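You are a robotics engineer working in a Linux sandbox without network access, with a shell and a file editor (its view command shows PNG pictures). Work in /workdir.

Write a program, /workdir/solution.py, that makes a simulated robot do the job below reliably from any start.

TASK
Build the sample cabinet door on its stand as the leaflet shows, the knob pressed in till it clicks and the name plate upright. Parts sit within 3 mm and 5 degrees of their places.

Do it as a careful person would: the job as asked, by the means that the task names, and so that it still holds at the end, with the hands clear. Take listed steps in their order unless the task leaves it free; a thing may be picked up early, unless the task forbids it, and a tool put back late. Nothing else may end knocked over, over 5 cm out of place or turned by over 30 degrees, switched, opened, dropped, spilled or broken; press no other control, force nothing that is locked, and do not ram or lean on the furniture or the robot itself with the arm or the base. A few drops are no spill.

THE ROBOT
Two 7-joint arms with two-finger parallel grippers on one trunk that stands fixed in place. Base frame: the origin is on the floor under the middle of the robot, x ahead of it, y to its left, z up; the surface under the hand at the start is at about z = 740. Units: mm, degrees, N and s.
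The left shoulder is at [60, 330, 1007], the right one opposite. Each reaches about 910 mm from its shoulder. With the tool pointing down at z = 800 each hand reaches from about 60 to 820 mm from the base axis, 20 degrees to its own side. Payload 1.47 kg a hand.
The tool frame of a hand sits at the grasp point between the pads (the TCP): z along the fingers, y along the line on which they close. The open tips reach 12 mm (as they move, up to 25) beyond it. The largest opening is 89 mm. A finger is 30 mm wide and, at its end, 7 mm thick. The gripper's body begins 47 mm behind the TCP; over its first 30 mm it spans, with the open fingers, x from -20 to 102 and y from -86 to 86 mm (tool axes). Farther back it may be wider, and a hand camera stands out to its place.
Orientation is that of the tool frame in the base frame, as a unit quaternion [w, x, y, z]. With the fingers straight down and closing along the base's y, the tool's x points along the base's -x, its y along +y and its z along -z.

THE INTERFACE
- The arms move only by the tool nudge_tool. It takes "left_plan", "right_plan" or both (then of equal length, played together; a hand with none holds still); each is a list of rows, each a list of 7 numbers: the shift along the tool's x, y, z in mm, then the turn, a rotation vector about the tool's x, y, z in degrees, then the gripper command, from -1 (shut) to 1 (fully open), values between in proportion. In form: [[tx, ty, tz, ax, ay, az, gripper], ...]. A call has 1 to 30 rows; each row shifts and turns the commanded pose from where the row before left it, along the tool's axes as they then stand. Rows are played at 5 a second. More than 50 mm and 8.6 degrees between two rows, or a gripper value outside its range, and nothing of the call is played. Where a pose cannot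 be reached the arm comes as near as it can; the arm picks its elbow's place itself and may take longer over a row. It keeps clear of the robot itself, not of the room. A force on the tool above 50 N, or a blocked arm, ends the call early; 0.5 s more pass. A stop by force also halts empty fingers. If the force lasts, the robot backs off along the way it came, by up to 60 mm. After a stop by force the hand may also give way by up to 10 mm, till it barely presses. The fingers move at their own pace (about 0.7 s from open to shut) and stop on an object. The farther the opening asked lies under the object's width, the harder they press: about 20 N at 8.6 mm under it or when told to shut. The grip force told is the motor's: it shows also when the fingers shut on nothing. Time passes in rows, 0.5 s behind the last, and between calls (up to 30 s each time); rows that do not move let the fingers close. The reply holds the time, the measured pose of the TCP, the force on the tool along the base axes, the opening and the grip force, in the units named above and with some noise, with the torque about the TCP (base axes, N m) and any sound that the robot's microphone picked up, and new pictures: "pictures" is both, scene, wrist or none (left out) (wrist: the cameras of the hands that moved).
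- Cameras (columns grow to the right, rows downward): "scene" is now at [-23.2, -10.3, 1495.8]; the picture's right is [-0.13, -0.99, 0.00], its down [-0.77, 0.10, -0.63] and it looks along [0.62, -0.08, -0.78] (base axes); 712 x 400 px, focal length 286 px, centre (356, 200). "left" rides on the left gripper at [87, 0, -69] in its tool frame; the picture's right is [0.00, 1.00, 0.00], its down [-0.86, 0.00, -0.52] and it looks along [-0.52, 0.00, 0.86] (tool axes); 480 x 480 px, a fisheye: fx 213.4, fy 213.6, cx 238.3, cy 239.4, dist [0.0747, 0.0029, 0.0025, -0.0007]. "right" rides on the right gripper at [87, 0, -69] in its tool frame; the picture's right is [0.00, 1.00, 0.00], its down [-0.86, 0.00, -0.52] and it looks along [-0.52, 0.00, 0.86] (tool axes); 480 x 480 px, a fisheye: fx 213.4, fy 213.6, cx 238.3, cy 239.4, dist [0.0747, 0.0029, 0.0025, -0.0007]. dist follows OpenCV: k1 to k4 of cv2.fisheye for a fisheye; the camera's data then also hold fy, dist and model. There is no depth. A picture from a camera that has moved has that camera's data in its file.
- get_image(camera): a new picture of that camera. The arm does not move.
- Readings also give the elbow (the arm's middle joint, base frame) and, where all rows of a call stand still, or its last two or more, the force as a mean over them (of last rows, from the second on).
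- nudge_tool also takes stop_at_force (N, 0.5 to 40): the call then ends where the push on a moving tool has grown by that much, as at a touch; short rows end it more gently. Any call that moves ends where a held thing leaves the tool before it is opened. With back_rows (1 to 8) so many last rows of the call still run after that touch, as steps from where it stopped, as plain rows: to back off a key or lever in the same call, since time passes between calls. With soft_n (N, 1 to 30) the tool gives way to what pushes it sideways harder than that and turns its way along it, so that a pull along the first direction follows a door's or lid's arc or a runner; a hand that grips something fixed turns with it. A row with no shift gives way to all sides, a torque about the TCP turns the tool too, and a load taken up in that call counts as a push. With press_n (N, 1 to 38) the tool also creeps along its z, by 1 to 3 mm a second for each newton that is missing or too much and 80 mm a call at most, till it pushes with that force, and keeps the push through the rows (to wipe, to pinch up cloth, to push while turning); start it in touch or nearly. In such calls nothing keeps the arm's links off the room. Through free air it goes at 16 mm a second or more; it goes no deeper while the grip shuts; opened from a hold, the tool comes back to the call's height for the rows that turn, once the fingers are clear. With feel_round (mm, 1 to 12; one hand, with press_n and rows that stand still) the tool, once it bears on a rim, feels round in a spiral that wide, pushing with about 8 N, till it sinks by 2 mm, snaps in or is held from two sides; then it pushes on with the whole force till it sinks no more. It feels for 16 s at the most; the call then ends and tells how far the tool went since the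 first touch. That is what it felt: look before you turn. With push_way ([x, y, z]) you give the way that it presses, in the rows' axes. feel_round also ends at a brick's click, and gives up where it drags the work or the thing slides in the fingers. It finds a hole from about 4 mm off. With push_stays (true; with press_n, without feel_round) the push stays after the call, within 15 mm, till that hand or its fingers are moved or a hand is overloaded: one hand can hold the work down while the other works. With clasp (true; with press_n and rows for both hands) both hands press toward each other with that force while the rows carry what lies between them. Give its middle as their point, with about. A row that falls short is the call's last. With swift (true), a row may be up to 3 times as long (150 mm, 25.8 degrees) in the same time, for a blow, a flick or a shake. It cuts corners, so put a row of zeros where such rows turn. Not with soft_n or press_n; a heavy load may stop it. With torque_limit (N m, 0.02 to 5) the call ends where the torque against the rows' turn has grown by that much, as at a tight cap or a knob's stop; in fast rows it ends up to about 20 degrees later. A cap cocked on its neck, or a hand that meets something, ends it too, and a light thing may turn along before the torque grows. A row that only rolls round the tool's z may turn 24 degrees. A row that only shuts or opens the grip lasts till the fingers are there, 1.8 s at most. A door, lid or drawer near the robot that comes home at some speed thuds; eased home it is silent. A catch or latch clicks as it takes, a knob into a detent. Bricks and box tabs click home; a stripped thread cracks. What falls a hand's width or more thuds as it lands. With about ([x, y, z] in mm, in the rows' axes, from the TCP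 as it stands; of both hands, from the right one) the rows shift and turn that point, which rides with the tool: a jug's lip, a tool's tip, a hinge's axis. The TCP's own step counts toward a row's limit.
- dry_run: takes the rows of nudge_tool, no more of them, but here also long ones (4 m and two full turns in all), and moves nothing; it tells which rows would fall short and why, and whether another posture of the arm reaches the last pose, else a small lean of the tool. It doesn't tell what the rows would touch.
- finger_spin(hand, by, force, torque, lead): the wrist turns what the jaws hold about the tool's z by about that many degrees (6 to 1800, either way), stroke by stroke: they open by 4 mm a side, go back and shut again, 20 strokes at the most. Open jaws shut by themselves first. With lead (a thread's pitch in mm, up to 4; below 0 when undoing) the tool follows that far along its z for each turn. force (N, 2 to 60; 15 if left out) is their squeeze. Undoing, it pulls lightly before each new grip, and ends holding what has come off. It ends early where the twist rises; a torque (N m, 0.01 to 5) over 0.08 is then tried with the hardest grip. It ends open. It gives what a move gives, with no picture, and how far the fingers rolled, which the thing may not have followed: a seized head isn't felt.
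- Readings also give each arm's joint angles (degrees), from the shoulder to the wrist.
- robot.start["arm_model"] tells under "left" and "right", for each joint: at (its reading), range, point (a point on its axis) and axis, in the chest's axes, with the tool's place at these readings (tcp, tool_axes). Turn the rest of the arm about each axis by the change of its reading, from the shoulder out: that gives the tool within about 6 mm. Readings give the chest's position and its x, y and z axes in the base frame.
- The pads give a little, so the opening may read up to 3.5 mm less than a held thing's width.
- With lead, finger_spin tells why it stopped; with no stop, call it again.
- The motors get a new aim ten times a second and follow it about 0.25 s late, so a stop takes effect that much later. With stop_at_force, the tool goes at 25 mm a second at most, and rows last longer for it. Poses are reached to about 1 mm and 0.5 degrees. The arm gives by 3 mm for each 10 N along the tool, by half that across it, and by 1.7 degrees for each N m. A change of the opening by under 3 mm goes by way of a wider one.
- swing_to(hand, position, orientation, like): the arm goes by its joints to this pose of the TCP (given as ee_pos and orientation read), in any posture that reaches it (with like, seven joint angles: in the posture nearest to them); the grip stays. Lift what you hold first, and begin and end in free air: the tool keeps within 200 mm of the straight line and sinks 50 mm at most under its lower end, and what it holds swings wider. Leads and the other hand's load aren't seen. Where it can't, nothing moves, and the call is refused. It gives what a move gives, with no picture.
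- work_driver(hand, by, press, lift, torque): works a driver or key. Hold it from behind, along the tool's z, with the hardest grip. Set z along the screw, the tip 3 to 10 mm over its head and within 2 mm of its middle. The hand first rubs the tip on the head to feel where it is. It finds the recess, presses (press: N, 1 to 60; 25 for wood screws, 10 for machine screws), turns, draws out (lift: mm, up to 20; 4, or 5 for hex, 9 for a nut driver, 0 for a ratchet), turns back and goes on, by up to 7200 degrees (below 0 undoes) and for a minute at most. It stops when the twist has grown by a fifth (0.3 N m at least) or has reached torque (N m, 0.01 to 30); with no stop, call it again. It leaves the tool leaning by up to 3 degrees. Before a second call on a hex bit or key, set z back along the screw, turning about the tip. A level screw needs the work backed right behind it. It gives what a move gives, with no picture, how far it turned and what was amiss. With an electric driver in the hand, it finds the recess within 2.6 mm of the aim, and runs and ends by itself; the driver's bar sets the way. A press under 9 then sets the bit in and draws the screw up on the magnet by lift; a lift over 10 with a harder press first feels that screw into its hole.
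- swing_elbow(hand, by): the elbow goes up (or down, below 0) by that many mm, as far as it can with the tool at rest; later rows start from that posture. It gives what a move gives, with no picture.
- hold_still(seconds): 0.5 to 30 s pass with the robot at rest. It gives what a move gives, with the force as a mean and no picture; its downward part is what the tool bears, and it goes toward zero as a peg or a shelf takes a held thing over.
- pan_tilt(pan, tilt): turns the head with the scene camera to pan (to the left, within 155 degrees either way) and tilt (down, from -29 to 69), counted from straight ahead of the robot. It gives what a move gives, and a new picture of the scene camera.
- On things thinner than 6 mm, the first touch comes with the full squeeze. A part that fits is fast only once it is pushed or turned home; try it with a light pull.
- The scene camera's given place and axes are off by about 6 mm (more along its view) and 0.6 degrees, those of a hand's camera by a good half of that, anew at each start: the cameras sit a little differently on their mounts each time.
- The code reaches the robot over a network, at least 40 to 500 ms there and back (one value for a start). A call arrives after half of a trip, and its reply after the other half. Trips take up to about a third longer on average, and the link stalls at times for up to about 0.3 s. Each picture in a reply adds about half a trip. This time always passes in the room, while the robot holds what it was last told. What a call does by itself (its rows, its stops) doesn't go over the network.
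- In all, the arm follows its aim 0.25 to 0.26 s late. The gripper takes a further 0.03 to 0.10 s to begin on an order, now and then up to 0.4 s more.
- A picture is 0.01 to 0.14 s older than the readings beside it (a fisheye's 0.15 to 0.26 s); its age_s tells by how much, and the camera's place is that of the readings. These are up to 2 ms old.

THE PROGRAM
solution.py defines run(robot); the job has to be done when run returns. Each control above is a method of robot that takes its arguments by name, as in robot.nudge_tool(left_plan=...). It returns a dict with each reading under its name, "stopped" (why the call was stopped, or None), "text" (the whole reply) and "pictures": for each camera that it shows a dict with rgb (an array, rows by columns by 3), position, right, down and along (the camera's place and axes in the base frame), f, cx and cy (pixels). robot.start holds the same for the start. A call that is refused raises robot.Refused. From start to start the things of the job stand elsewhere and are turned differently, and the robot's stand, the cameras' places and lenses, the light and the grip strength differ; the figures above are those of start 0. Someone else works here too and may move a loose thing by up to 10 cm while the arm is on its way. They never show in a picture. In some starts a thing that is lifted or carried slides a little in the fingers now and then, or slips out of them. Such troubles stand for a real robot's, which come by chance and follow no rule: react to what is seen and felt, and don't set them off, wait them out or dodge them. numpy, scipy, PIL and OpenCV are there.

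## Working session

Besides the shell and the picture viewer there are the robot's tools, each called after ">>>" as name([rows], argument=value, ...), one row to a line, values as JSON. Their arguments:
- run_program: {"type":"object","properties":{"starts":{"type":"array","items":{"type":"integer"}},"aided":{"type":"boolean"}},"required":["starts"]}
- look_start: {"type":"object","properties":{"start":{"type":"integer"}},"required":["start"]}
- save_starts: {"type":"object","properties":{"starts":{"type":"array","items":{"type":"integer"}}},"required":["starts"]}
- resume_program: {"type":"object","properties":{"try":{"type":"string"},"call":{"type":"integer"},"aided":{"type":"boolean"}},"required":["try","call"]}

Start 0 reads:
time: 0.0
left_ee_pos: [439.7, 145.1, 1033.4]
left_orientation: [0.0, 0.0, 1.0, 0.0]
left_contact_force: [-0.1, -0.2, 0.9]
left_ft_torque: [0.02, 0.0, -0.01]
left_opening: 88.7
left_gripper_force: 0.1
left_joint angles: [40.2, -11.3, -13.0, 117.7, -2.6, 73.3, -151.8]
left_elbow: [59.7, 344.4, 1304.9]
right_ee_pos: [339.2, -195.7, 1123.7]
right_orientation: [0.0, 0.001, 1.0, 0.0]
right_contact_force: [0.2, -0.3, 0.3]
right_ft_torque: [-0.02, 0.03, 0.0]
right_opening: 88.5
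right_gripper_force: 0.1
right_joint angles: [66.4, -36.5, -26.3, 119.2, -15.4, 94.3, -136.4]
right_elbow: [26.1, -463.9, 1271.1]
chest position: [0.2, 0.1, 1007.1]
chest axes: [[1.0, -0.0004, 0.0], [0.0004, 1.0, 0.0], [0.0, 0.0, 1.0]]
head pan, tilt: [-7.4, 51.3]
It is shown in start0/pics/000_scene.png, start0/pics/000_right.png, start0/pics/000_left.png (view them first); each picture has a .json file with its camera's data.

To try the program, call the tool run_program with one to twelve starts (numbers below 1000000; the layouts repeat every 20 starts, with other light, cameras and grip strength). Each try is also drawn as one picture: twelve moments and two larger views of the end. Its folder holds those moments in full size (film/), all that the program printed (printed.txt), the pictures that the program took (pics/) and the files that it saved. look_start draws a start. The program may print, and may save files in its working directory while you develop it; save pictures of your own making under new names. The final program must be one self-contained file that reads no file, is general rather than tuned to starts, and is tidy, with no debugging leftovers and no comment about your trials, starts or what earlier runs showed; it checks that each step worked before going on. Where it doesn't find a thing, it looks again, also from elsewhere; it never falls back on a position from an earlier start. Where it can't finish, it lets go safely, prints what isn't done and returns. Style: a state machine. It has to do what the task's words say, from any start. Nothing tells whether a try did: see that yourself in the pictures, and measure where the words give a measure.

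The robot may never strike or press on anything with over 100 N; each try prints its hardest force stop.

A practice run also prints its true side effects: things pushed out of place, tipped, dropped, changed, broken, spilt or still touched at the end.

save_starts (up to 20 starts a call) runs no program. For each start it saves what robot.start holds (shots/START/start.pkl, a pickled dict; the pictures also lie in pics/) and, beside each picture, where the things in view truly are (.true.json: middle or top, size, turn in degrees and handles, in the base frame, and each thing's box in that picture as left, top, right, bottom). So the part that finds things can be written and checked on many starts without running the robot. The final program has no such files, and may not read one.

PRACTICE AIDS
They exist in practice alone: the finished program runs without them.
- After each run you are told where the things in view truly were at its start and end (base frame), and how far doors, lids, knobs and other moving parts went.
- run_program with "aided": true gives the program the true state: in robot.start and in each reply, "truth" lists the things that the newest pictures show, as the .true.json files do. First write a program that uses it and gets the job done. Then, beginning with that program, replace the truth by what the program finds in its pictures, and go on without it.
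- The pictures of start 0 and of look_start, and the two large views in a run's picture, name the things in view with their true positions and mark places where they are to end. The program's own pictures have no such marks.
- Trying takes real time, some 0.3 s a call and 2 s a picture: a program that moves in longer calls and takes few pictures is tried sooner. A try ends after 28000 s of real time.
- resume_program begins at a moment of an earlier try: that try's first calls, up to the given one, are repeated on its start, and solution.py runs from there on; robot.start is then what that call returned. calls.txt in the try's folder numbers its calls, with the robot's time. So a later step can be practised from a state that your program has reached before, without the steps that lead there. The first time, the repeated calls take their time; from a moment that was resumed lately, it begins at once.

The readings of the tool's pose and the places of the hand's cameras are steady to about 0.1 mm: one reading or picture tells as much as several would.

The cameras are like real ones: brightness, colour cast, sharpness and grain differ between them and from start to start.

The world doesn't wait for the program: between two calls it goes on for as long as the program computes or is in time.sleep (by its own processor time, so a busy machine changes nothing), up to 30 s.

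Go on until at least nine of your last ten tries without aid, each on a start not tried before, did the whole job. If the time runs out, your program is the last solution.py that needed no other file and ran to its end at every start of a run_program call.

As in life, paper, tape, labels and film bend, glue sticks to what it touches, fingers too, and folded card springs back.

```bash
cd /workdir; ls -laR . | head -50; cat start0/pics/*.json; nproc; free -g; python3 -c "import cv2, scipy, numpy, sys; print(cv2.__version__, scipy.__version__, numpy.__version__, sys.version)"; pip list 2>/dev/null
```

```text
.:
total 16
drwxr-xr-x  4 agent agent 4096 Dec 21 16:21 .
drwxr-xr-x 22 root  root  4096 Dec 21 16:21 ..
drwxr-xr-x  2 agent agent 4096 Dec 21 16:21 pics
drwxr-xr-x  3 agent agent 4096 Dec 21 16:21 start0

./pics:
total 8
drwxr-xr-x 2 agent agent 4096 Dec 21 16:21 .
drwxr-xr-x 4 agent agent 4096 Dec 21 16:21 ..

./start0:
total 12
drwxr-xr-x 3 agent agent 4096 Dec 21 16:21 .
drwxr-xr-x 4 agent agent 4096 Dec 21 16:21 ..
drwxr-xr-x 2 agent agent 4096 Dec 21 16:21 pics

./start0/pics:
total 1000
drwxr-xr-x 2 agent agent   4096 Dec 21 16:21 .
drwxr-xr-x 3 agent agent   4096 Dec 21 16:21 ..
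-rw-r--r-- 1 agent agent    264 Jan  1  1970 000_left.json
-rw-r--r-- 1 agent agent 282352 Jan  1  1970 000_left.png
-rw-r--r-- 1 agent agent    271 Jan  1  1970 000_right.json
-rw-r--r-- 1 agent agent 299467 Jan  1  1970 000_right.png
-rw-r--r-- 1 agent agent    197 Jan  1  1970 000_scene.json
-rw-r--r-- 1 agent agent 414857 Jan  1  1970 000_scene.png
{"position": [352.9, 144.8, 1104.0], "right": [0.0003, 1.0, 0.0], "down": [0.8562, -0.0002, 0.5166], "along": [0.5166, -0.0, -0.8562], "f": 213.4, "cx": 238.3, "cy": 239.4, "fy": 213.6, "dist": [0.0747, 0.0029, 0.0025, -0.0007], "model": "fisheye", "age_s": 0.192}{"position": [252.1, -194.5, 1193.0], "right": [-0.0002, 1.0, 0.0003], "down": [0.8562, -0.0001, 0.5166], "along": [0.5166, 0.0004, -0.8562], "f": 213.4, "cx": 238.3, "cy": 239.4, "fy": 213.6, "dist": [0.0747, 0.0029, 0.0025, -0.0007], "model": "fisheye", "age_s": 0.164}{"position": [-23.2, -10.3, 1495.8], "right": [-0.1292, -0.9916, 0.0], "down": [-0.7739, 0.1008, -0.6252], "along": [0.6199, -0.0808, -0.7805], "f": 285.6, "cx": 356.0, "cy": 200.0, "age_s": 0.038}2
               total        used        free      shared  buff/cache   available
Mem:               3           0           3           0           0           3
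Swap:              0           0           0
4.12.0 1.16.1 2.3.5 3.13.15 (main, Aug  5 2026, 12:25:43) [GCC 15.3.0]
```

View /workdir/start0/pics/000_scene.png

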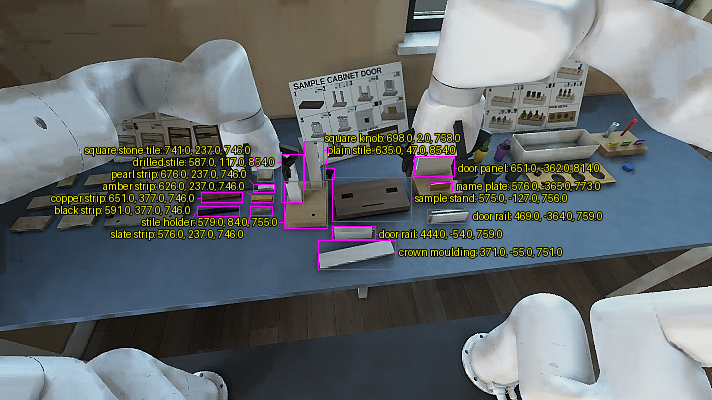

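View /workdir/start0/pics/000_left.png

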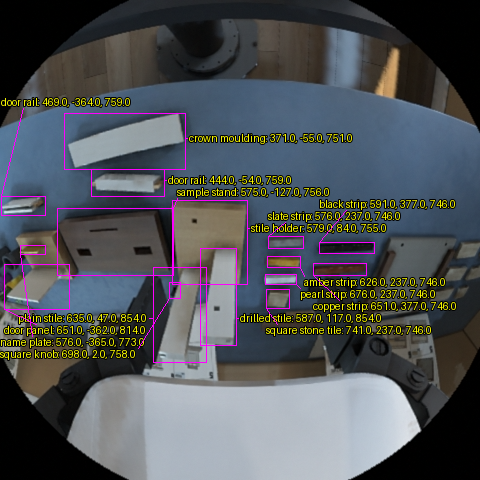

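View /workdir/start0/pics/000_right.png

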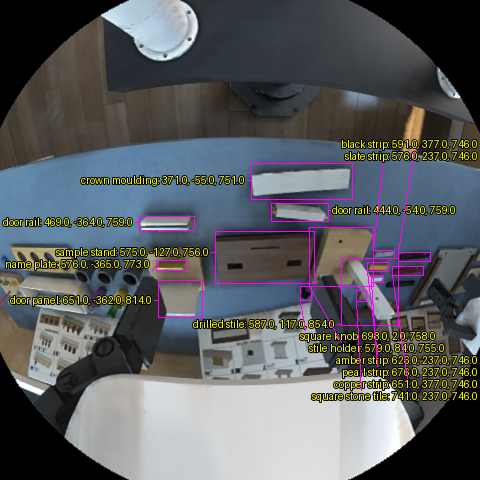

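>>> save_starts(starts=[0,1,2,3,4,5,6,7,8,9,10,11,12,13,14,15,16,17,18,19])

```text
shots/0: start.pkl, pics/000_scene.true.json, pics/000_right.true.json, pics/000_left.true.json
shots/1: start.pkl, pics/000_scene.true.json, pics/000_right.true.json, pics/000_left.true.json
shots/2: start.pkl, pics/000_scene.true.json, pics/000_right.true.json, pics/000_left.true.json
shots/3: start.pkl, pics/000_scene.true.json, pics/000_right.true.json, pics/000_left.true.json
shots/4: start.pkl, pics/000_scene.true.json, pics/000_right.true.json, pics/000_left.true.json
shots/5: start.pkl, pics/000_scene.true.json, pics/000_right.true.json, pics/000_left.true.json
shots/6: start.pkl, 
shots/7: start.pkl, pics/000_scene.true.json, pics/000_right.true.json, pics/000_left.true.json
shots/8: start.pkl, pics/000_scene.true.json, pics/000_right.true.json, pics/000_left.true.json
shots/9: start.pkl, pics/000_scene.true.json, pics/000_right.true.json, pics/000_left.true.json
shots/10: start.pkl, pics/000_scene.true.json, pics/000_right.true.json, pics/000_left.true.json
shots/11: start.pkl, pics/000_scene.true.json, pics/000_right.true.json, pics/000_left.true.json
shots/12: start.pkl, pics/000_scene.true.json, pics/000_right.true.json, pics/000_left.true.json
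shots/13: start.pkl, pics/000_scene.true.json, pics/000_right.true.json, pics/000_left.true.json
shots/14: start.pkl, pics/000_scene.true.json, pics/000_right.true.json, pics/000_left.true.json
shots/15: start.pkl, pics/000_scene.true.json, pics/000_right.true.json, pics/000_left.true.json
shots/16: start.pkl, pics/000_scene.true.json, pics/000_right.true.json, pics/000_left.true.json
shots/17: start.pkl, pics/000_scene.true.json, pics/000_right.true.json, pics/000_left.true.json
shots/18: start.pkl, pics/000_scene.true.json, pics/000_right.true.json, pics/000_left.true.json
shots/19: start.pkl, pics/000_scene.true.json, pics/000_right.true.json, pics/000_left.true.json
```

>>> look_start(start=1)

```text
time: 0.0
left_ee_pos: [401.0, 230.9, 1036.9]
left_orientation: [0.0, 0.0, 1.0, 0.0]
left_contact_force: [-0.3, 0.9, -0.6]
left_ft_torque: [0.02, 0.02, -0.02]
left_opening: 89.0
left_gripper_force: 0.0
left_joint angles: [36.7, -25.4, -16.9, 128.8, -7.4, 75.8, -156.8]
left_elbow: [4.4, 389.0, 1289.9]
right_ee_pos: [424.0, -185.7, 1055.2]
right_orientation: [0.001, 0.001, 1.0, 0.0]
right_contact_force: [-0.4, 0.0, -0.9]
right_ft_torque: [-0.01, -0.02, 0.01]
right_opening: 88.6
right_gripper_force: 0.0
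right_joint angles: [82.6, -28.6, -48.5, 118.9, -21.3, 81.5, -138.8]
right_elbow: [86.9, -444.6, 1281.5]
chest position: [0.1, -0.1, 1006.8]
chest axes: [[1.0, -0.0004, 0.0], [0.0004, 1.0, 0.0], [0.0, 0.0, 1.0]]
head pan, tilt: [1.5, 56.0]
pictures: runs/002_start1/pics/000_scene.png, runs/002_start1/pics/000_right.png, runs/002_start1/pics/000_left.png
```

```bash
cd /workdir; ls shots/0 shots/0/pics shots/6 shots/6/pics runs runs/*; cat shots/0/pics/000_scene.true.json; echo; python3 -c "
import pickle
d=pickle.load(open('shots/0/start.pkl','rb'))
for k,v in d.items():
    if k=='pictures':
        for c,p in v.items(): print(c,{a:(b if a!='rgb' else b.shape) for a,b in p.items()})
    else: print(k,repr(v))
"
```

```text
runs:
002_start1

runs/002_start1:
pics

shots/0:
pics
start.pkl

shots/0/pics:
000_left.json
000_left.png
000_left.true.json
000_right.json
000_right.png
000_right.true.json
000_scene.json
000_scene.png
000_scene.true.json

shots/6:
pics
start.pkl

shots/6/pics:
000_left.json
000_left.png
000_right.json
000_right.png
000_scene.json
000_scene.png
{"time_s": 0.0, "things": [{"name": "sample stand", "centre": [575.0, -127.0, 756.0], "size": [240.0, 130.0, 32.0], "yaw": -87.0, "tilt": 0, "foot_top_z": [740.0, 772.0], "box": [332, 177, 411, 221]}, {"name": "plain stile", "centre": [635.0, 47.0, 854.0], "size": [38.0, 212.0, 19.0], "yaw": -94.0, "tilt": 90, "foot_top_z": [748.0, 960.0], "box": [304, 141, 323, 189]}, {"name": "drilled stile", "centre": [587.0, 117.0, 854.0], "size": [38.0, 212.0, 19.0], "yaw": -94.0, "tilt": 90, "foot_top_z": [748.0, 960.0], "box": [281, 154, 303, 202]}, {"name": "door rail", "centre": [469.0, -364.0, 759.0], "size": [130.0, 19.0, 38.0], "yaw": 89.0, "tilt": 0, "foot_top_z": [740.0, 778.0], "box": [427, 209, 469, 223]}, {"name":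 "door rail", "centre": [444.0, -54.0, 759.0], "size": [130.0, 19.0, 38.0], "yaw": -96.0, "tilt": 180, "foot_top_z": [740.0, 778.0], "box": [332, 226, 375, 239]}, {"name": "door panel", "centre": [651.0, -362.0, 814.0], "size": [130.0, 6.0, 132.0], "yaw": -88.0, "tilt": 0, "foot_top_z": [748.0, 880.0], "box": [414, 156, 454, 176]}, {"name": "crown moulding", "centre": [371.0, -55.0, 751.0], "size": [217.0, 45.0, 23.0], "yaw": 96.0, "tilt": 0, "foot_top_z": [740.0, 763.0], "box": [318, 240, 395, 269]}, {"name": "name plate", "centre": [576.0, -365.0, 773.0], "size": [70.0, 4.0, 50.0], "yaw": -88.0, "tilt": 0, "foot_top_z": [748.0, 798.0], "box": [429, 182, 452, 191]}, {"name": "square knob", "centre": [698.0, 2.0, 758.0], "size": [26.0, 26.0, 37.0], "yaw": 64.0, "tilt": 0, "foot_top_z": [740.0, 777.0], "box": [325, 168, 334, 179]}, {"name": "stile holder", "centre": [579.0, 84.0, 755.0], "size": [130.0, 170.0, 30.0], "yaw": -94.0, "tilt": 0, "foot_top_z": [740.0, 770.0], "box": [284, 181, 327, 228]}, {"name": "slate strip", "centre": [576.0, 237.0, 746.0], "size": [70.0, 16.0, 12.0], "yaw": -87.0, "tilt": 0, "foot_top_z": [740.0, 752.0], "box": [250, 206, 272, 215]}, {"name": "amber strip", "centre": [626.0, 237.0, 746.0], "size": [70.0, 16.0, 12.0], "yaw": -94.0, "tilt": 0, "foot_top_z": [740.0, 752.0], "box": [251, 195, 273, 202]}, {"name": "pearl strip", "centre": [676.0, 237.0, 746.0], "size": [70.0, 16.0, 12.0], "yaw": -88.0, "tilt": 0, "foot_top_z": [740.0, 752.0], "box": [253, 184, 274, 192]}, {"name": "black strip", "centre": [591.0, 377.0, 746.0], "size": [130.0, 16.0, 12.0], "yaw": -88.0, "tilt": 0, "foot_top_z": [740.0, 752.0], "box": [197, 206, 239, 216]}, {"name": "copper strip", "centre": [651.0, 377.0, 746.0], "size": [130.0, 16.0, 12.0], "yaw": -89.0, "tilt":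 0, "foot_top_z": [740.0, 752.0], "box": [201, 192, 242, 202]}, {"name": "square stone tile", "centre": [741.0, 237.0, 746.0], "size": [50.0, 50.0, 12.0], "yaw": -96.0, "tilt": 0, "foot_top_z": [740.0, 752.0], "box": [257, 169, 273, 181]}]}
stopped None
text 'time: 0.0\nleft_ee_pos: [439.7, 145.1, 1033.4]\nleft_orientation: [0.0, 0.0, 1.0, 0.0]\nleft_contact_force: [-0.1, -0.2, 0.9]\nleft_ft_torque: [0.02, 0.0, -0.01]\nleft_opening: 88.7\nleft_gripper_force: 0.1\nleft_joint angles: [40.2, -11.3, -13.0, 117.7, -2.6, 73.3, -151.8]\nleft_elbow: [59.7, 344.4, 1304.9]\nright_ee_pos: [339.2, -195.7, 1123.7]\nright_orientation: [0.0, 0.001, 1.0, 0.0]\nright_contact_force: [0.2, -0.3, 0.3]\nright_ft_torque: [-0.02, 0.03, 0.0]\nright_opening: 88.5\nright_gripper_force: 0.1\nright_joint angles: [66.4, -36.5, -26.3, 119.2, -15.4, 94.3, -136.4]\nright_elbow: [26.1, -463.9, 1271.1]\nchest position: [0.2, 0.1, 1007.1]\nchest axes: [[1.0, -0.0004, 0.0], [0.0004, 1.0, 0.0], [0.0, 0.0, 1.0]]\nhead pan, tilt: [-7.4, 51.3]'
time 0.0
left_ee_pos [439.7, 145.1, 1033.4]
left_orientation [0.0, 0.0, 1.0, 0.0]
left_contact_force [-0.1, -0.2, 0.9]
left_ft_torque [0.02, 0.0, -0.01]
left_opening 88.7
left_gripper_force 0.1
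left_joint angles [40.2, -11.3, -13.0, 117.7, -2.6, 73.3, -151.8]
left_elbow [59.7, 344.4, 1304.9]
right_ee_pos [339.2, -195.7, 1123.7]
right_orientation [0.0, 0.001, 1.0, 0.0]
right_contact_force [0.2, -0.3, 0.3]
right_ft_torque [-0.02, 0.03, 0.0]
right_opening 88.5
right_gripper_force 0.1
right_joint angles [66.4, -36.5, -26.3, 119.2, -15.4, 94.3, -136.4]
right_elbow [26.1, -463.9, 1271.1]
chest position [0.2, 0.1, 1007.1]
chest axes [[1.0, -0.0004, 0.0], [0.0004, 1.0, 0.0], [0.0, 0.0, 1.0]]
head pan, tilt [-7.4, 51.3]
scene {'position': array([ -23.2,  -10.3, 1495.8]), 'right': array([-0.1292, -0.9916,  0.    ]), 'down': array([-0.7739,  0.1008, -0.6252]), 'along': array([ 0.6199, -0.0808, -0.7805]), 'f': 285.6, 'cx': 356.0, 'cy': 200.0, 'age_s': 0.038, 'rgb': (400, 712, 3)}
right {'position': array([ 252.1, -194.5, 1193. ]), 'right': array([-2.e-04,  1.e+00,  3.e-04]), 'down': array([ 8.562e-01, -1.000e-04,  5.166e-01]), 'along': array([ 5.166e-01,  4.000e-04, -8.562e-01]), 'f': 213.4, 'cx': 238.3, 'cy': 239.4, 'fy': 213.6, 'dist': array([ 0.0747,  0.0029,  0.0025, -0.0007]), 'model': 'fisheye', 'age_s': 0.164, 'rgb': (480, 480, 3)}
left {'position': array([ 352.9,  144.8, 1104. ]), 'right': array([3.e-04, 1.e+00, 0.e+00]), 'down': array([ 8.562e-01, -2.000e-04,  5.166e-01]), 'along': array([ 0.5166, -0.    , -0.8562]), 'f': 213.4, 'cx': 238.3, 'cy': 239.4, 'fy': 213.6, 'dist': array([ 0.0747,  0.0029,  0.0025, -0.0007]), 'model': 'fisheye', 'age_s': 0.192, 'rgb': (480, 480, 3)}
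arm_model {'left': {'at': [40.24, -11.29, -13.01, 117.72, -2.64, 73.3, -151.8], 'range': [[-175.0, 175.0], [-116.0, 118.0], [-175.0, 175.0], [-3.0, 181.0], [-175.0, 175.0], [-95.0, 178.0], [-175.0, 175.0]], 'point': [[60.0, 330.0, 0.0], [60.0, 330.0, 0.0], [16.2, 367.1, 287.3], [62.1, 343.7, 297.3], [372.5, 181.1, 273.1], [372.5, 181.1, 273.1], [439.4, 145.2, 176.1]], 'axis': [[0.0, 0.0, -1.0], [0.646, 0.7633, 0.0], [0.1495, -0.1265, -0.9806], [0.4608, 0.8864, -0.0441], [-0.8439, 0.4531, 0.2872], [0.473, 0.8811, -0.0001], [0.0, 0.0001, 1.0]], 'slides': [False, False, False, False, False, False, False], 'tcp': [439.4, 145.2, 26.3], 'tool_axes': [[-1.0, 0.0004, 0.0], [0.0004, 1.0, -0.0001], [0.0, -0.0001, -1.0]]}, 'right': {'at': [66.44, -36.52, -26.34, 119.15, -15.35, 94.26, -136.4], 'range': [[-175.0, 175.0], [-116.0, 118.0], [-175.0, 175.0], [-3.0, 181.0], [-175.0, 175.0], [-95.0, 178.0], [-175.0, 175.0]], 'point': [[60.0, -330.0, 0.0], [60.0, -330.0, 0.0], [-9.7, -489.8, 235.5], [26.8, -464.5, 263.5], [284.3, -247.8, 363.4], [284.3, -247.8, 363.4], [339.4, -195.4, 266.4]], 'axis': [[0.0, 0.0, 1.0], [-0.9167, 0.3997, 0.0], [-0.2379, -0.5456, 0.8036], [-0.679, 0.685, 0.2641], [0.7224, 0.6874, 0.0743], [-0.6893, 0.7244, 0.0001], [0.0, 0.0, -1.0]], 'slides': [False, False, False, False, False, False, False], 'tcp': [339.4, -195.4, 116.6], 'tool_axes': [[-1.0, 0.0005, 0.0], [0.0005, 1.0, 0.0], [0.0, 0.0, -1.0]]}}
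```

View /workdir/runs/002_start1/pics/000_scene.png

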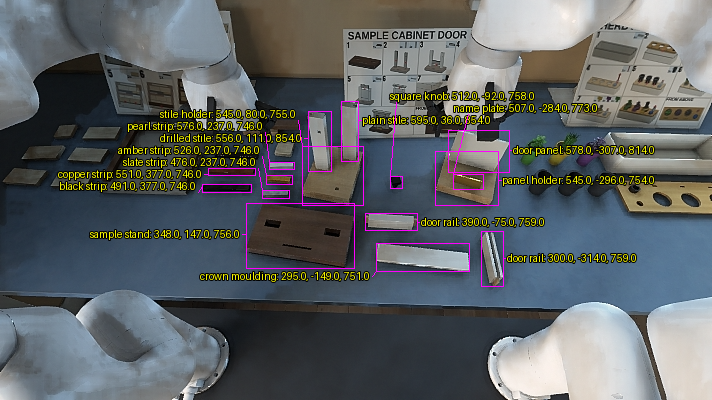

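```bash
cd /workdir; cat > tab.py <<'E'
import json,glob
names=['sample stand','stile holder','plain stile','drilled stile','door rail','panel holder','door panel','name plate','crown moulding','knob']
allnames=set()
for s in range(20):
    th={}
    for f in glob.glob(f'shots/{s}/pics/*.true.json'):
        for t in json.load(open(f))['things']:
            th[(t['name'],tuple(t['centre']))]=t
    print('---',s)
    for k,t in sorted(th.items()):
        allnames.add(t['name'])
        if any(n in t['name'] for n in names):
            print('  ',t['name'],[int(x) for x in t['centre']],[int(x) for x in t['size']],t['yaw'],t['tilt'],{k:v for k,v in t.items() if k not in('name','centre','size','yaw','tilt','box','foot_top_z')} or '')
print(allnames)
E
python3 tab.py
```

```text
--- 0
   crown moulding [371, -55, 751] [217, 45, 23] 96.0 0 
   door panel [651, -362, 814] [130, 6, 132] -88.0 0 
   door rail [444, -54, 759] [130, 19, 38] -96.0 180 
   door rail [469, -364, 759] [130, 19, 38] 89.0 0 
   drilled stile [587, 117, 854] [38, 212, 19] -94.0 90 
   name plate [576, -365, 773] [70, 4, 50] -88.0 0 
   plain stile [635, 47, 854] [38, 212, 19] -94.0 90 
   sample stand [575, -127, 756] [240, 130, 32] -87.0 0 
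   square knob [698, 2, 758] [26, 26, 37] 64.0 0 
   stile holder [579, 84, 755] [130, 170, 30] -94.0 0 
--- 1
   crown moulding [295, -149, 751] [217, 45, 23] -95.0 0 
   door panel [578, -307, 814] [130, 6, 132] -108.0 0 
   door rail [300, -314, 759] [130, 19, 38] 0.0 0 
   door rail [390, -75, 759] [130, 19, 38] -92.0 180 
   drilled stile [556, 111, 854] [38, 212, 19] -102.0 90 
   name plate [507, -284, 773] [70, 4, 50] -108.0 0 
   panel holder [545, -296, 754] [148, 130, 28] -108.0 0 
   plain stile [595, 36, 854] [38, 212, 19] -102.0 90 
   sample stand [348, 147, 756] [240, 130, 32] -98.0 0 
   square knob [512, -92, 758] [26, 26, 37] 103.0 0 
   stile holder [545, 80, 755] [130, 170, 30] -102.0 0 
--- 2
   crown moulding [276, -142, 751] [217, 45, 23] -92.0 0 
   door panel [524, -297, 814] [130, 6, 132] -84.0 0 
   door rail [351, -45, 759] [130, 19, 38] -75.0 180 
   door rail [362, -290, 759] [130, 19, 38] -84.0 0 
   drilled stile [532, 195, 854] [38, 212, 19] -96.0 90 
   name plate [450, -305, 773] [70, 4, 50] -84.0 0 
   plain stile [578, 124, 854] [38, 212, 19] -96.0 90 
   sample stand [498, -82, 756] [240, 130, 32] -91.0 0 
   square knob [397, 183, 758] [26, 26, 37] 136.0 0 
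   stile holder [523, 163, 755] [130, 170, 30] -96.0 0 
--- 3
   crown moulding [274, -172, 751] [217, 45, 23] 106.0 0 
   door panel [488, -356, 814] [130, 6, 132] -96.0 0 
   door rail [289, 45, 759] [130, 19, 38] 103.0 0 
   door rail [365, -83, 759] [130, 19, 38] -88.0 180 
   drilled stile [552, 133, 854] [38, 212, 19] -91.0 90 
   name plate [413, -349, 773] [70, 4, 50] -96.0 0 
   panel holder [453, -353, 754] [148, 130, 28] -96.0 0 
   plain stile [603, 66, 854] [38, 212, 19] -91.0 90 
   sample stand [479, -129, 756] [240, 130, 32] -99.0 0 
   square knob [392, 49, 758] [26, 26, 37] -84.0 0 
   stile holder [546, 100, 755] [130, 170, 30] -91.0 0 
--- 4
   crown moulding [336, -300, 751] [217, 45, 23] -89.0 0 
   door panel [527, -399, 814] [130, 6, 132] -92.0 0 
   door rail [409, -131, 759] [130, 19, 38] -95.0 180 
   door rail [420, 72, 759] [130, 19, 38] 99.0 0 
   drilled stile [567, 91, 854] [38, 212, 19] -85.0 90 
   name plate [452, -396, 773] [70, 4, 50] -92.0 0 
   panel holder [492, -398, 754] [148, 130, 28] -92.0 0 
   plain stile [625, 30, 854] [38, 212, 19] -85.0 90 
   sample stand [531, -161, 756] [240, 130, 32] -91.0 0 
   square knob [428, -262, 758] [26, 26, 37] -160.0 0 
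   stile holder [565, 58, 755] [130, 170, 30] -85.0 0 
--- 5
   crown moulding [261, -116, 751] [217, 45, 23] -92.0 0 
   door panel [594, -350, 814] [130, 6, 132] -78.0 0 
   door rail [333, -301, 759] [130, 19, 38] 77.0 0 
   door rail [367, -105, 759] [130, 19, 38] -93.0 180 
   drilled stile [505, 153, 854] [38, 212, 19] -90.0 90 
   name plate [520, -366, 773] [70, 4, 50] -78.0 0 
   panel holder [559, -357, 754] [148, 130, 28] -78.0 0 
   plain stile [558, 87, 854] [38, 212, 19] -90.0 90 
   sample stand [525, -122, 756] [240, 130, 32] 100.0 0 
   square knob [361, -2, 758] [26, 26, 37] -137.0 0 
   stile holder [500, 120, 755] [130, 170, 30] -90.0 0 
--- 6
--- 7
   crown moulding [291, -146, 751] [217, 45, 23] -85.0 0 
   door panel [465, -307, 814] [130, 6, 132] -87.0 0 
   door rail [379, 170, 759] [130, 19, 38] -171.0 0 
   door rail [423, -33, 759] [130, 19, 38] -87.0 180 
   drilled stile [601, 173, 854] [38, 212, 19] -100.0 90 
   name plate [390, -311, 773] [70, 4, 50] -87.0 0 
   panel holder [430, -309, 754] [148, 130, 28] -87.0 0 
   plain stile [641, 98, 854] [38, 212, 19] -100.0 90 
   sample stand [541, -93, 756] [240, 130, 32] 91.0 0 
   square knob [333, 88, 758] [26, 26, 37] 120.0 0 
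   stile holder [590, 141, 755] [130, 170, 30] -100.0 0 
--- 8
   crown moulding [314, -49, 751] [217, 45, 23] 77.0 0 
   door panel [597, -268, 814] [130, 6, 132] -91.0 0 
   door rail [411, 1, 759] [130, 19, 38] -91.0 180 
   door rail [412, -265, 759] [130, 19, 38] 8.0 0 
   drilled stile [525, 222, 854] [38, 212, 19] -103.0 90 
   name plate [522, -267, 773] [70, 4, 50] -91.0 0 
   panel holder [562, -267, 754] [148, 130, 28] -91.0 0 
   plain stile [562, 146, 854] [38, 212, 19] -103.0 90 
   sample stand [523, -32, 756] [240, 130, 32] -91.0 0 
   square knob [664, -44, 758] [26, 26, 37] -9.0 0 
   stile holder [513, 191, 755] [130, 170, 30] -103.0 0 
--- 9
   crown moulding [345, -243, 751] [217, 45, 23] -97.0 0 
   door panel [616, -463, 814] [130, 6, 132] -97.0 0 
   door rail [426, -145, 759] [130, 19, 38] -92.0 180 
   door rail [433, -436, 759] [130, 19, 38] -85.0 0 
   drilled stile [607, 38, 854] [38, 212, 19] -98.0 90 
   name plate [542, -454, 773] [70, 4, 50] -97.0 0 
   panel holder [581, -459, 754] [148, 130, 28] -97.0 0 
   plain stile [650, -36, 854] [38, 212, 19] -98.0 90 
   sample stand [539, -229, 756] [240, 130, 32] 90.0 0 
   square knob [656, -182, 758] [26, 26, 37] 88.0 0 
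   stile holder [597, 6, 755] [130, 170, 30] -98.0 0 
--- 10
   crown moulding [304, -155, 751] [217, 45, 23] -88.0 0 
   door panel [584, -343, 814] [130, 6, 132] -87.0 0 
   door rail [364, -96, 759] [130, 19, 38] -96.0 180 
   door rail [414, -364, 759] [130, 19, 38] -109.0 0 
   drilled stile [491, 129, 854] [38, 212, 19] -98.0 90 
   name plate [509, -348, 773] [70, 4, 50] -87.0 0 
   plain stile [534, 57, 854] [38, 212, 19] -98.0 90 
   sample stand [469, -124, 756] [240, 130, 32] -94.0 0 
   square knob [280, 37, 758] [26, 26, 37] -29.0 0 
   stile holder [481, 97, 755] [130, 170, 30] -98.0 0 
--- 11
   crown moulding [328, -193, 751] [217, 45, 23] -87.0 0 
   door panel [566, -411, 814] [130, 6, 132] -90.0 0 
   door rail [418, -116, 759] [130, 19, 38] -89.0 180 
   door rail [419, -10, 759] [130, 19, 38] 3.0 0 
   drilled stile [599, 63, 854] [38, 212, 19] -89.0 90 
   name plate [491, -410, 773] [70, 4, 50] -90.0 0 
   panel holder [531, -410, 754] [148, 130, 28] -90.0 0 
   plain stile [653, -2, 854] [38, 212, 19] -89.0 90 
   sample stand [538, -181, 756] [240, 130, 32] -91.0 0 
   square knob [467, 134, 750] [26, 26, 37] 37.0 73 
   stile holder [595, 30, 755] [130, 170, 30] -89.0 0 
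--- 12
   crown moulding [251, -55, 751] [217, 45, 23] 93.0 0 
   door panel [579, -359, 814] [130, 6, 132] -98.0 0 
   door rail [349, -259, 759] [130, 19, 38] -55.0 0 
   door rail [368, -73, 759] [130, 19, 38] -83.0 180 
   drilled stile [532, 125, 854] [38, 212, 19] -89.0 90 
   name plate [505, -349, 773] [70, 4, 50] -98.0 0 
   panel holder [544, -354, 754] [148, 130, 28] -98.0 0 
   plain stile [586, 60, 854] [38, 212, 19] -89.0 90 
   sample stand [517, -122, 756] [240, 130, 32] 97.0 0 
   square knob [687, 132, 758] [26, 26, 37] -77.0 180 
   stile holder [528, 92, 755] [130, 170, 30] -89.0 0 
--- 13
   crown moulding [237, -157, 751] [217, 45, 23] -96.0 0 
   door panel [453, -340, 814] [130, 6, 132] -90.0 0 
   door rail [303, -219, 759] [130, 19, 38] 87.0 0 
   door rail [360, -103, 759] [130, 19, 38] -82.0 180 
   drilled stile [471, 130, 854] [38, 212, 19] -80.0 90 
   name plate [378, -340, 773] [70, 4, 50] -90.0 0 
   panel holder [418, -340, 754] [148, 130, 28] -90.0 0 
   plain stile [535, 75, 854] [38, 212, 19] -80.0 90 
   sample stand [473, -120, 756] [240, 130, 32] -89.0 0 
   square knob [611, -155, 758] [26, 26, 37] -146.0 0 
   stile holder [472, 97, 755] [130, 170, 30] -80.0 0 
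--- 14
   crown moulding [283, -109, 751] [217, 45, 23] -89.0 0 
   door panel [629, -263, 814] [130, 6, 132] -94.0 0 
   door rail [361, -59, 759] [130, 19, 38] -100.0 0 
   door rail [417, 16, 759] [130, 19, 38] -89.0 180 
   drilled stile [596, 232, 854] [38, 212, 19] -81.0 90 
   name plate [554, -258, 773] [70, 4, 50] -94.0 0 
   panel holder [594, -261, 754] [148, 130, 28] -94.0 0 
   plain stile [659, 175, 854] [38, 212, 19] -81.0 90 
   sample stand [566, -27, 756] [240, 130, 32] -82.0 0 
   square knob [485, 180, 750] [26, 26, 37] -169.0 73 
   stile holder [597, 199, 755] [130, 170, 30] -81.0 0 
--- 15
   crown moulding [347, -184, 751] [217, 45, 23] -82.0 0 
   door panel [593, -340, 814] [130, 6, 132] -116.0 0 
   door rail [416, -127, 759] [130, 19, 38] -92.0 0 
   door rail [459, -61, 759] [130, 19, 38] -86.0 180 
   drilled stile [651, 140, 854] [38, 212, 19] -95.0 90 
   name plate [526, -307, 773] [70, 4, 50] -116.0 0 
   panel holder [562, -325, 754] [148, 130, 28] -116.0 0 
   plain stile [698, 70, 854] [38, 212, 19] -95.0 90 
   sample stand [616, -82, 756] [240, 130, 32] 175.0 0 
   square knob [395, 55, 758] [26, 26, 37] 125.0 0 
   stile holder [643, 108, 755] [130, 170, 30] -95.0 0 
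--- 16
   crown moulding [344, -51, 751] [217, 45, 23] -103.0 0 
   door panel [606, -405, 814] [130, 6, 132] -100.0 0 
   door rail [377, -410, 759] [130, 19, 38] 120.0 0 
   door rail [449, -112, 759] [130, 19, 38] -82.0 180 
   drilled stile [563, 81, 854] [38, 212, 19] -83.0 90 
   name plate [532, -393, 773] [70, 4, 50] -100.0 0 
   panel holder [571, -399, 754] [148, 130, 28] -100.0 0 
   plain stile [623, 22, 854] [38, 212, 19] -83.0 90 
   sample stand [552, -166, 756] [240, 130, 32] -92.0 0 
   square knob [665, -154, 758] [26, 26, 37] -108.0 0 
   stile holder [562, 48, 755] [130, 170, 30] -83.0 0 
--- 17
   crown moulding [313, -63, 751] [217, 45, 23] -101.0 0 
   door panel [608, -386, 814] [130, 6, 132] -91.0 0 
   door rail [405, -363, 759] [130, 19, 38] -6.0 0 
   door rail [411, -106, 759] [130, 19, 38] -67.0 180 
   drilled stile [591, 83, 854] [38, 212, 19] -100.0 90 
   name plate [533, -385, 773] [70, 4, 50] -91.0 0 
   plain stile [632, 9, 854] [38, 212, 19] -100.0 90 
   sample stand [554, -171, 756] [240, 130, 32] -93.0 0 
   square knob [420, 78, 758] [26, 26, 37] -47.0 0 
   stile holder [581, 51, 755] [130, 170, 30] -100.0 0 
--- 18
   crown moulding [232, -140, 751] [217, 45, 23] 92.0 0 
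   door panel [546, -436, 814] [130, 6, 132] -73.0 0 
   door rail [331, -249, 759] [130, 19, 38] -90.0 0 
   door rail [369, -208, 759] [130, 19, 38] -90.0 180 
   drilled stile [507, 33, 854] [38, 212, 19] -96.0 90 
   name plate [475, -458, 773] [70, 4, 50] -73.0 0 
   panel holder [513, -446, 754] [148, 130, 28] -73.0 0 
   plain stile [552, -38, 854] [38, 212, 19] -96.0 90 
   sample stand [471, -213, 756] [240, 130, 32] -95.0 0 
   square knob [575, -189, 758] [26, 26, 37] -174.0 0 
   stile holder [498, 1, 755] [130, 170, 30] -96.0 0 
--- 19
   crown moulding [268, -150, 751] [217, 45, 23] -97.0 0 
   door panel [593, -316, 814] [130, 6, 132] -96.0 0 
   door rail [371, -43, 759] [130, 19, 38] -85.0 180 
   door rail [399, -330, 759] [130, 19, 38] 122.0 0 
   drilled stile [398, 163, 854] [38, 212, 19] -82.0 90 
   name plate [518, -308, 773] [70, 4, 50] -96.0 0 
   panel holder [558, -312, 754] [148, 130, 28] -96.0 0 
   plain stile [459, 104, 854] [38, 212, 19] -82.0 90 
   sample stand [515, -90, 756] [240, 130, 32] 95.0 0 
   square knob [460, 238, 750] [26, 26, 37] 147.0 73 
   stile holder [397, 129, 755] [130, 170, 30] -82.0 0 
{'door panel', 'wick cup', 'stile holder', 'amber strip', 'name plate', 'panel holder', 'sample stand', 'pearl strip', 'plain stile', 'crown moulding', 'slate strip', 'square stone tile', 'drilled stile', 'copper strip', 'square knob', 'basil pot', 'leaflet', 'door rail', 'black strip'}
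```

```bash
cd /workdir; python3 -c "
from PIL import Image
for k in range(4):
    W=Image.new('RGB',(712*2,400*3))
    for i in range(5):
        W.paste(Image.open(f'shots/{k*5+i}/pics/000_scene.png'),((i%2)*712,(i//2)*400))
    W.save(f'pics/m{k}.png')
im=Image.open('shots/1/pics/000_scene.png').crop((330,20,490,150)).resize((1280,1040),Image.BICUBIC); im.save('pics/leaf.png')
"
```

```text
(no output)
```

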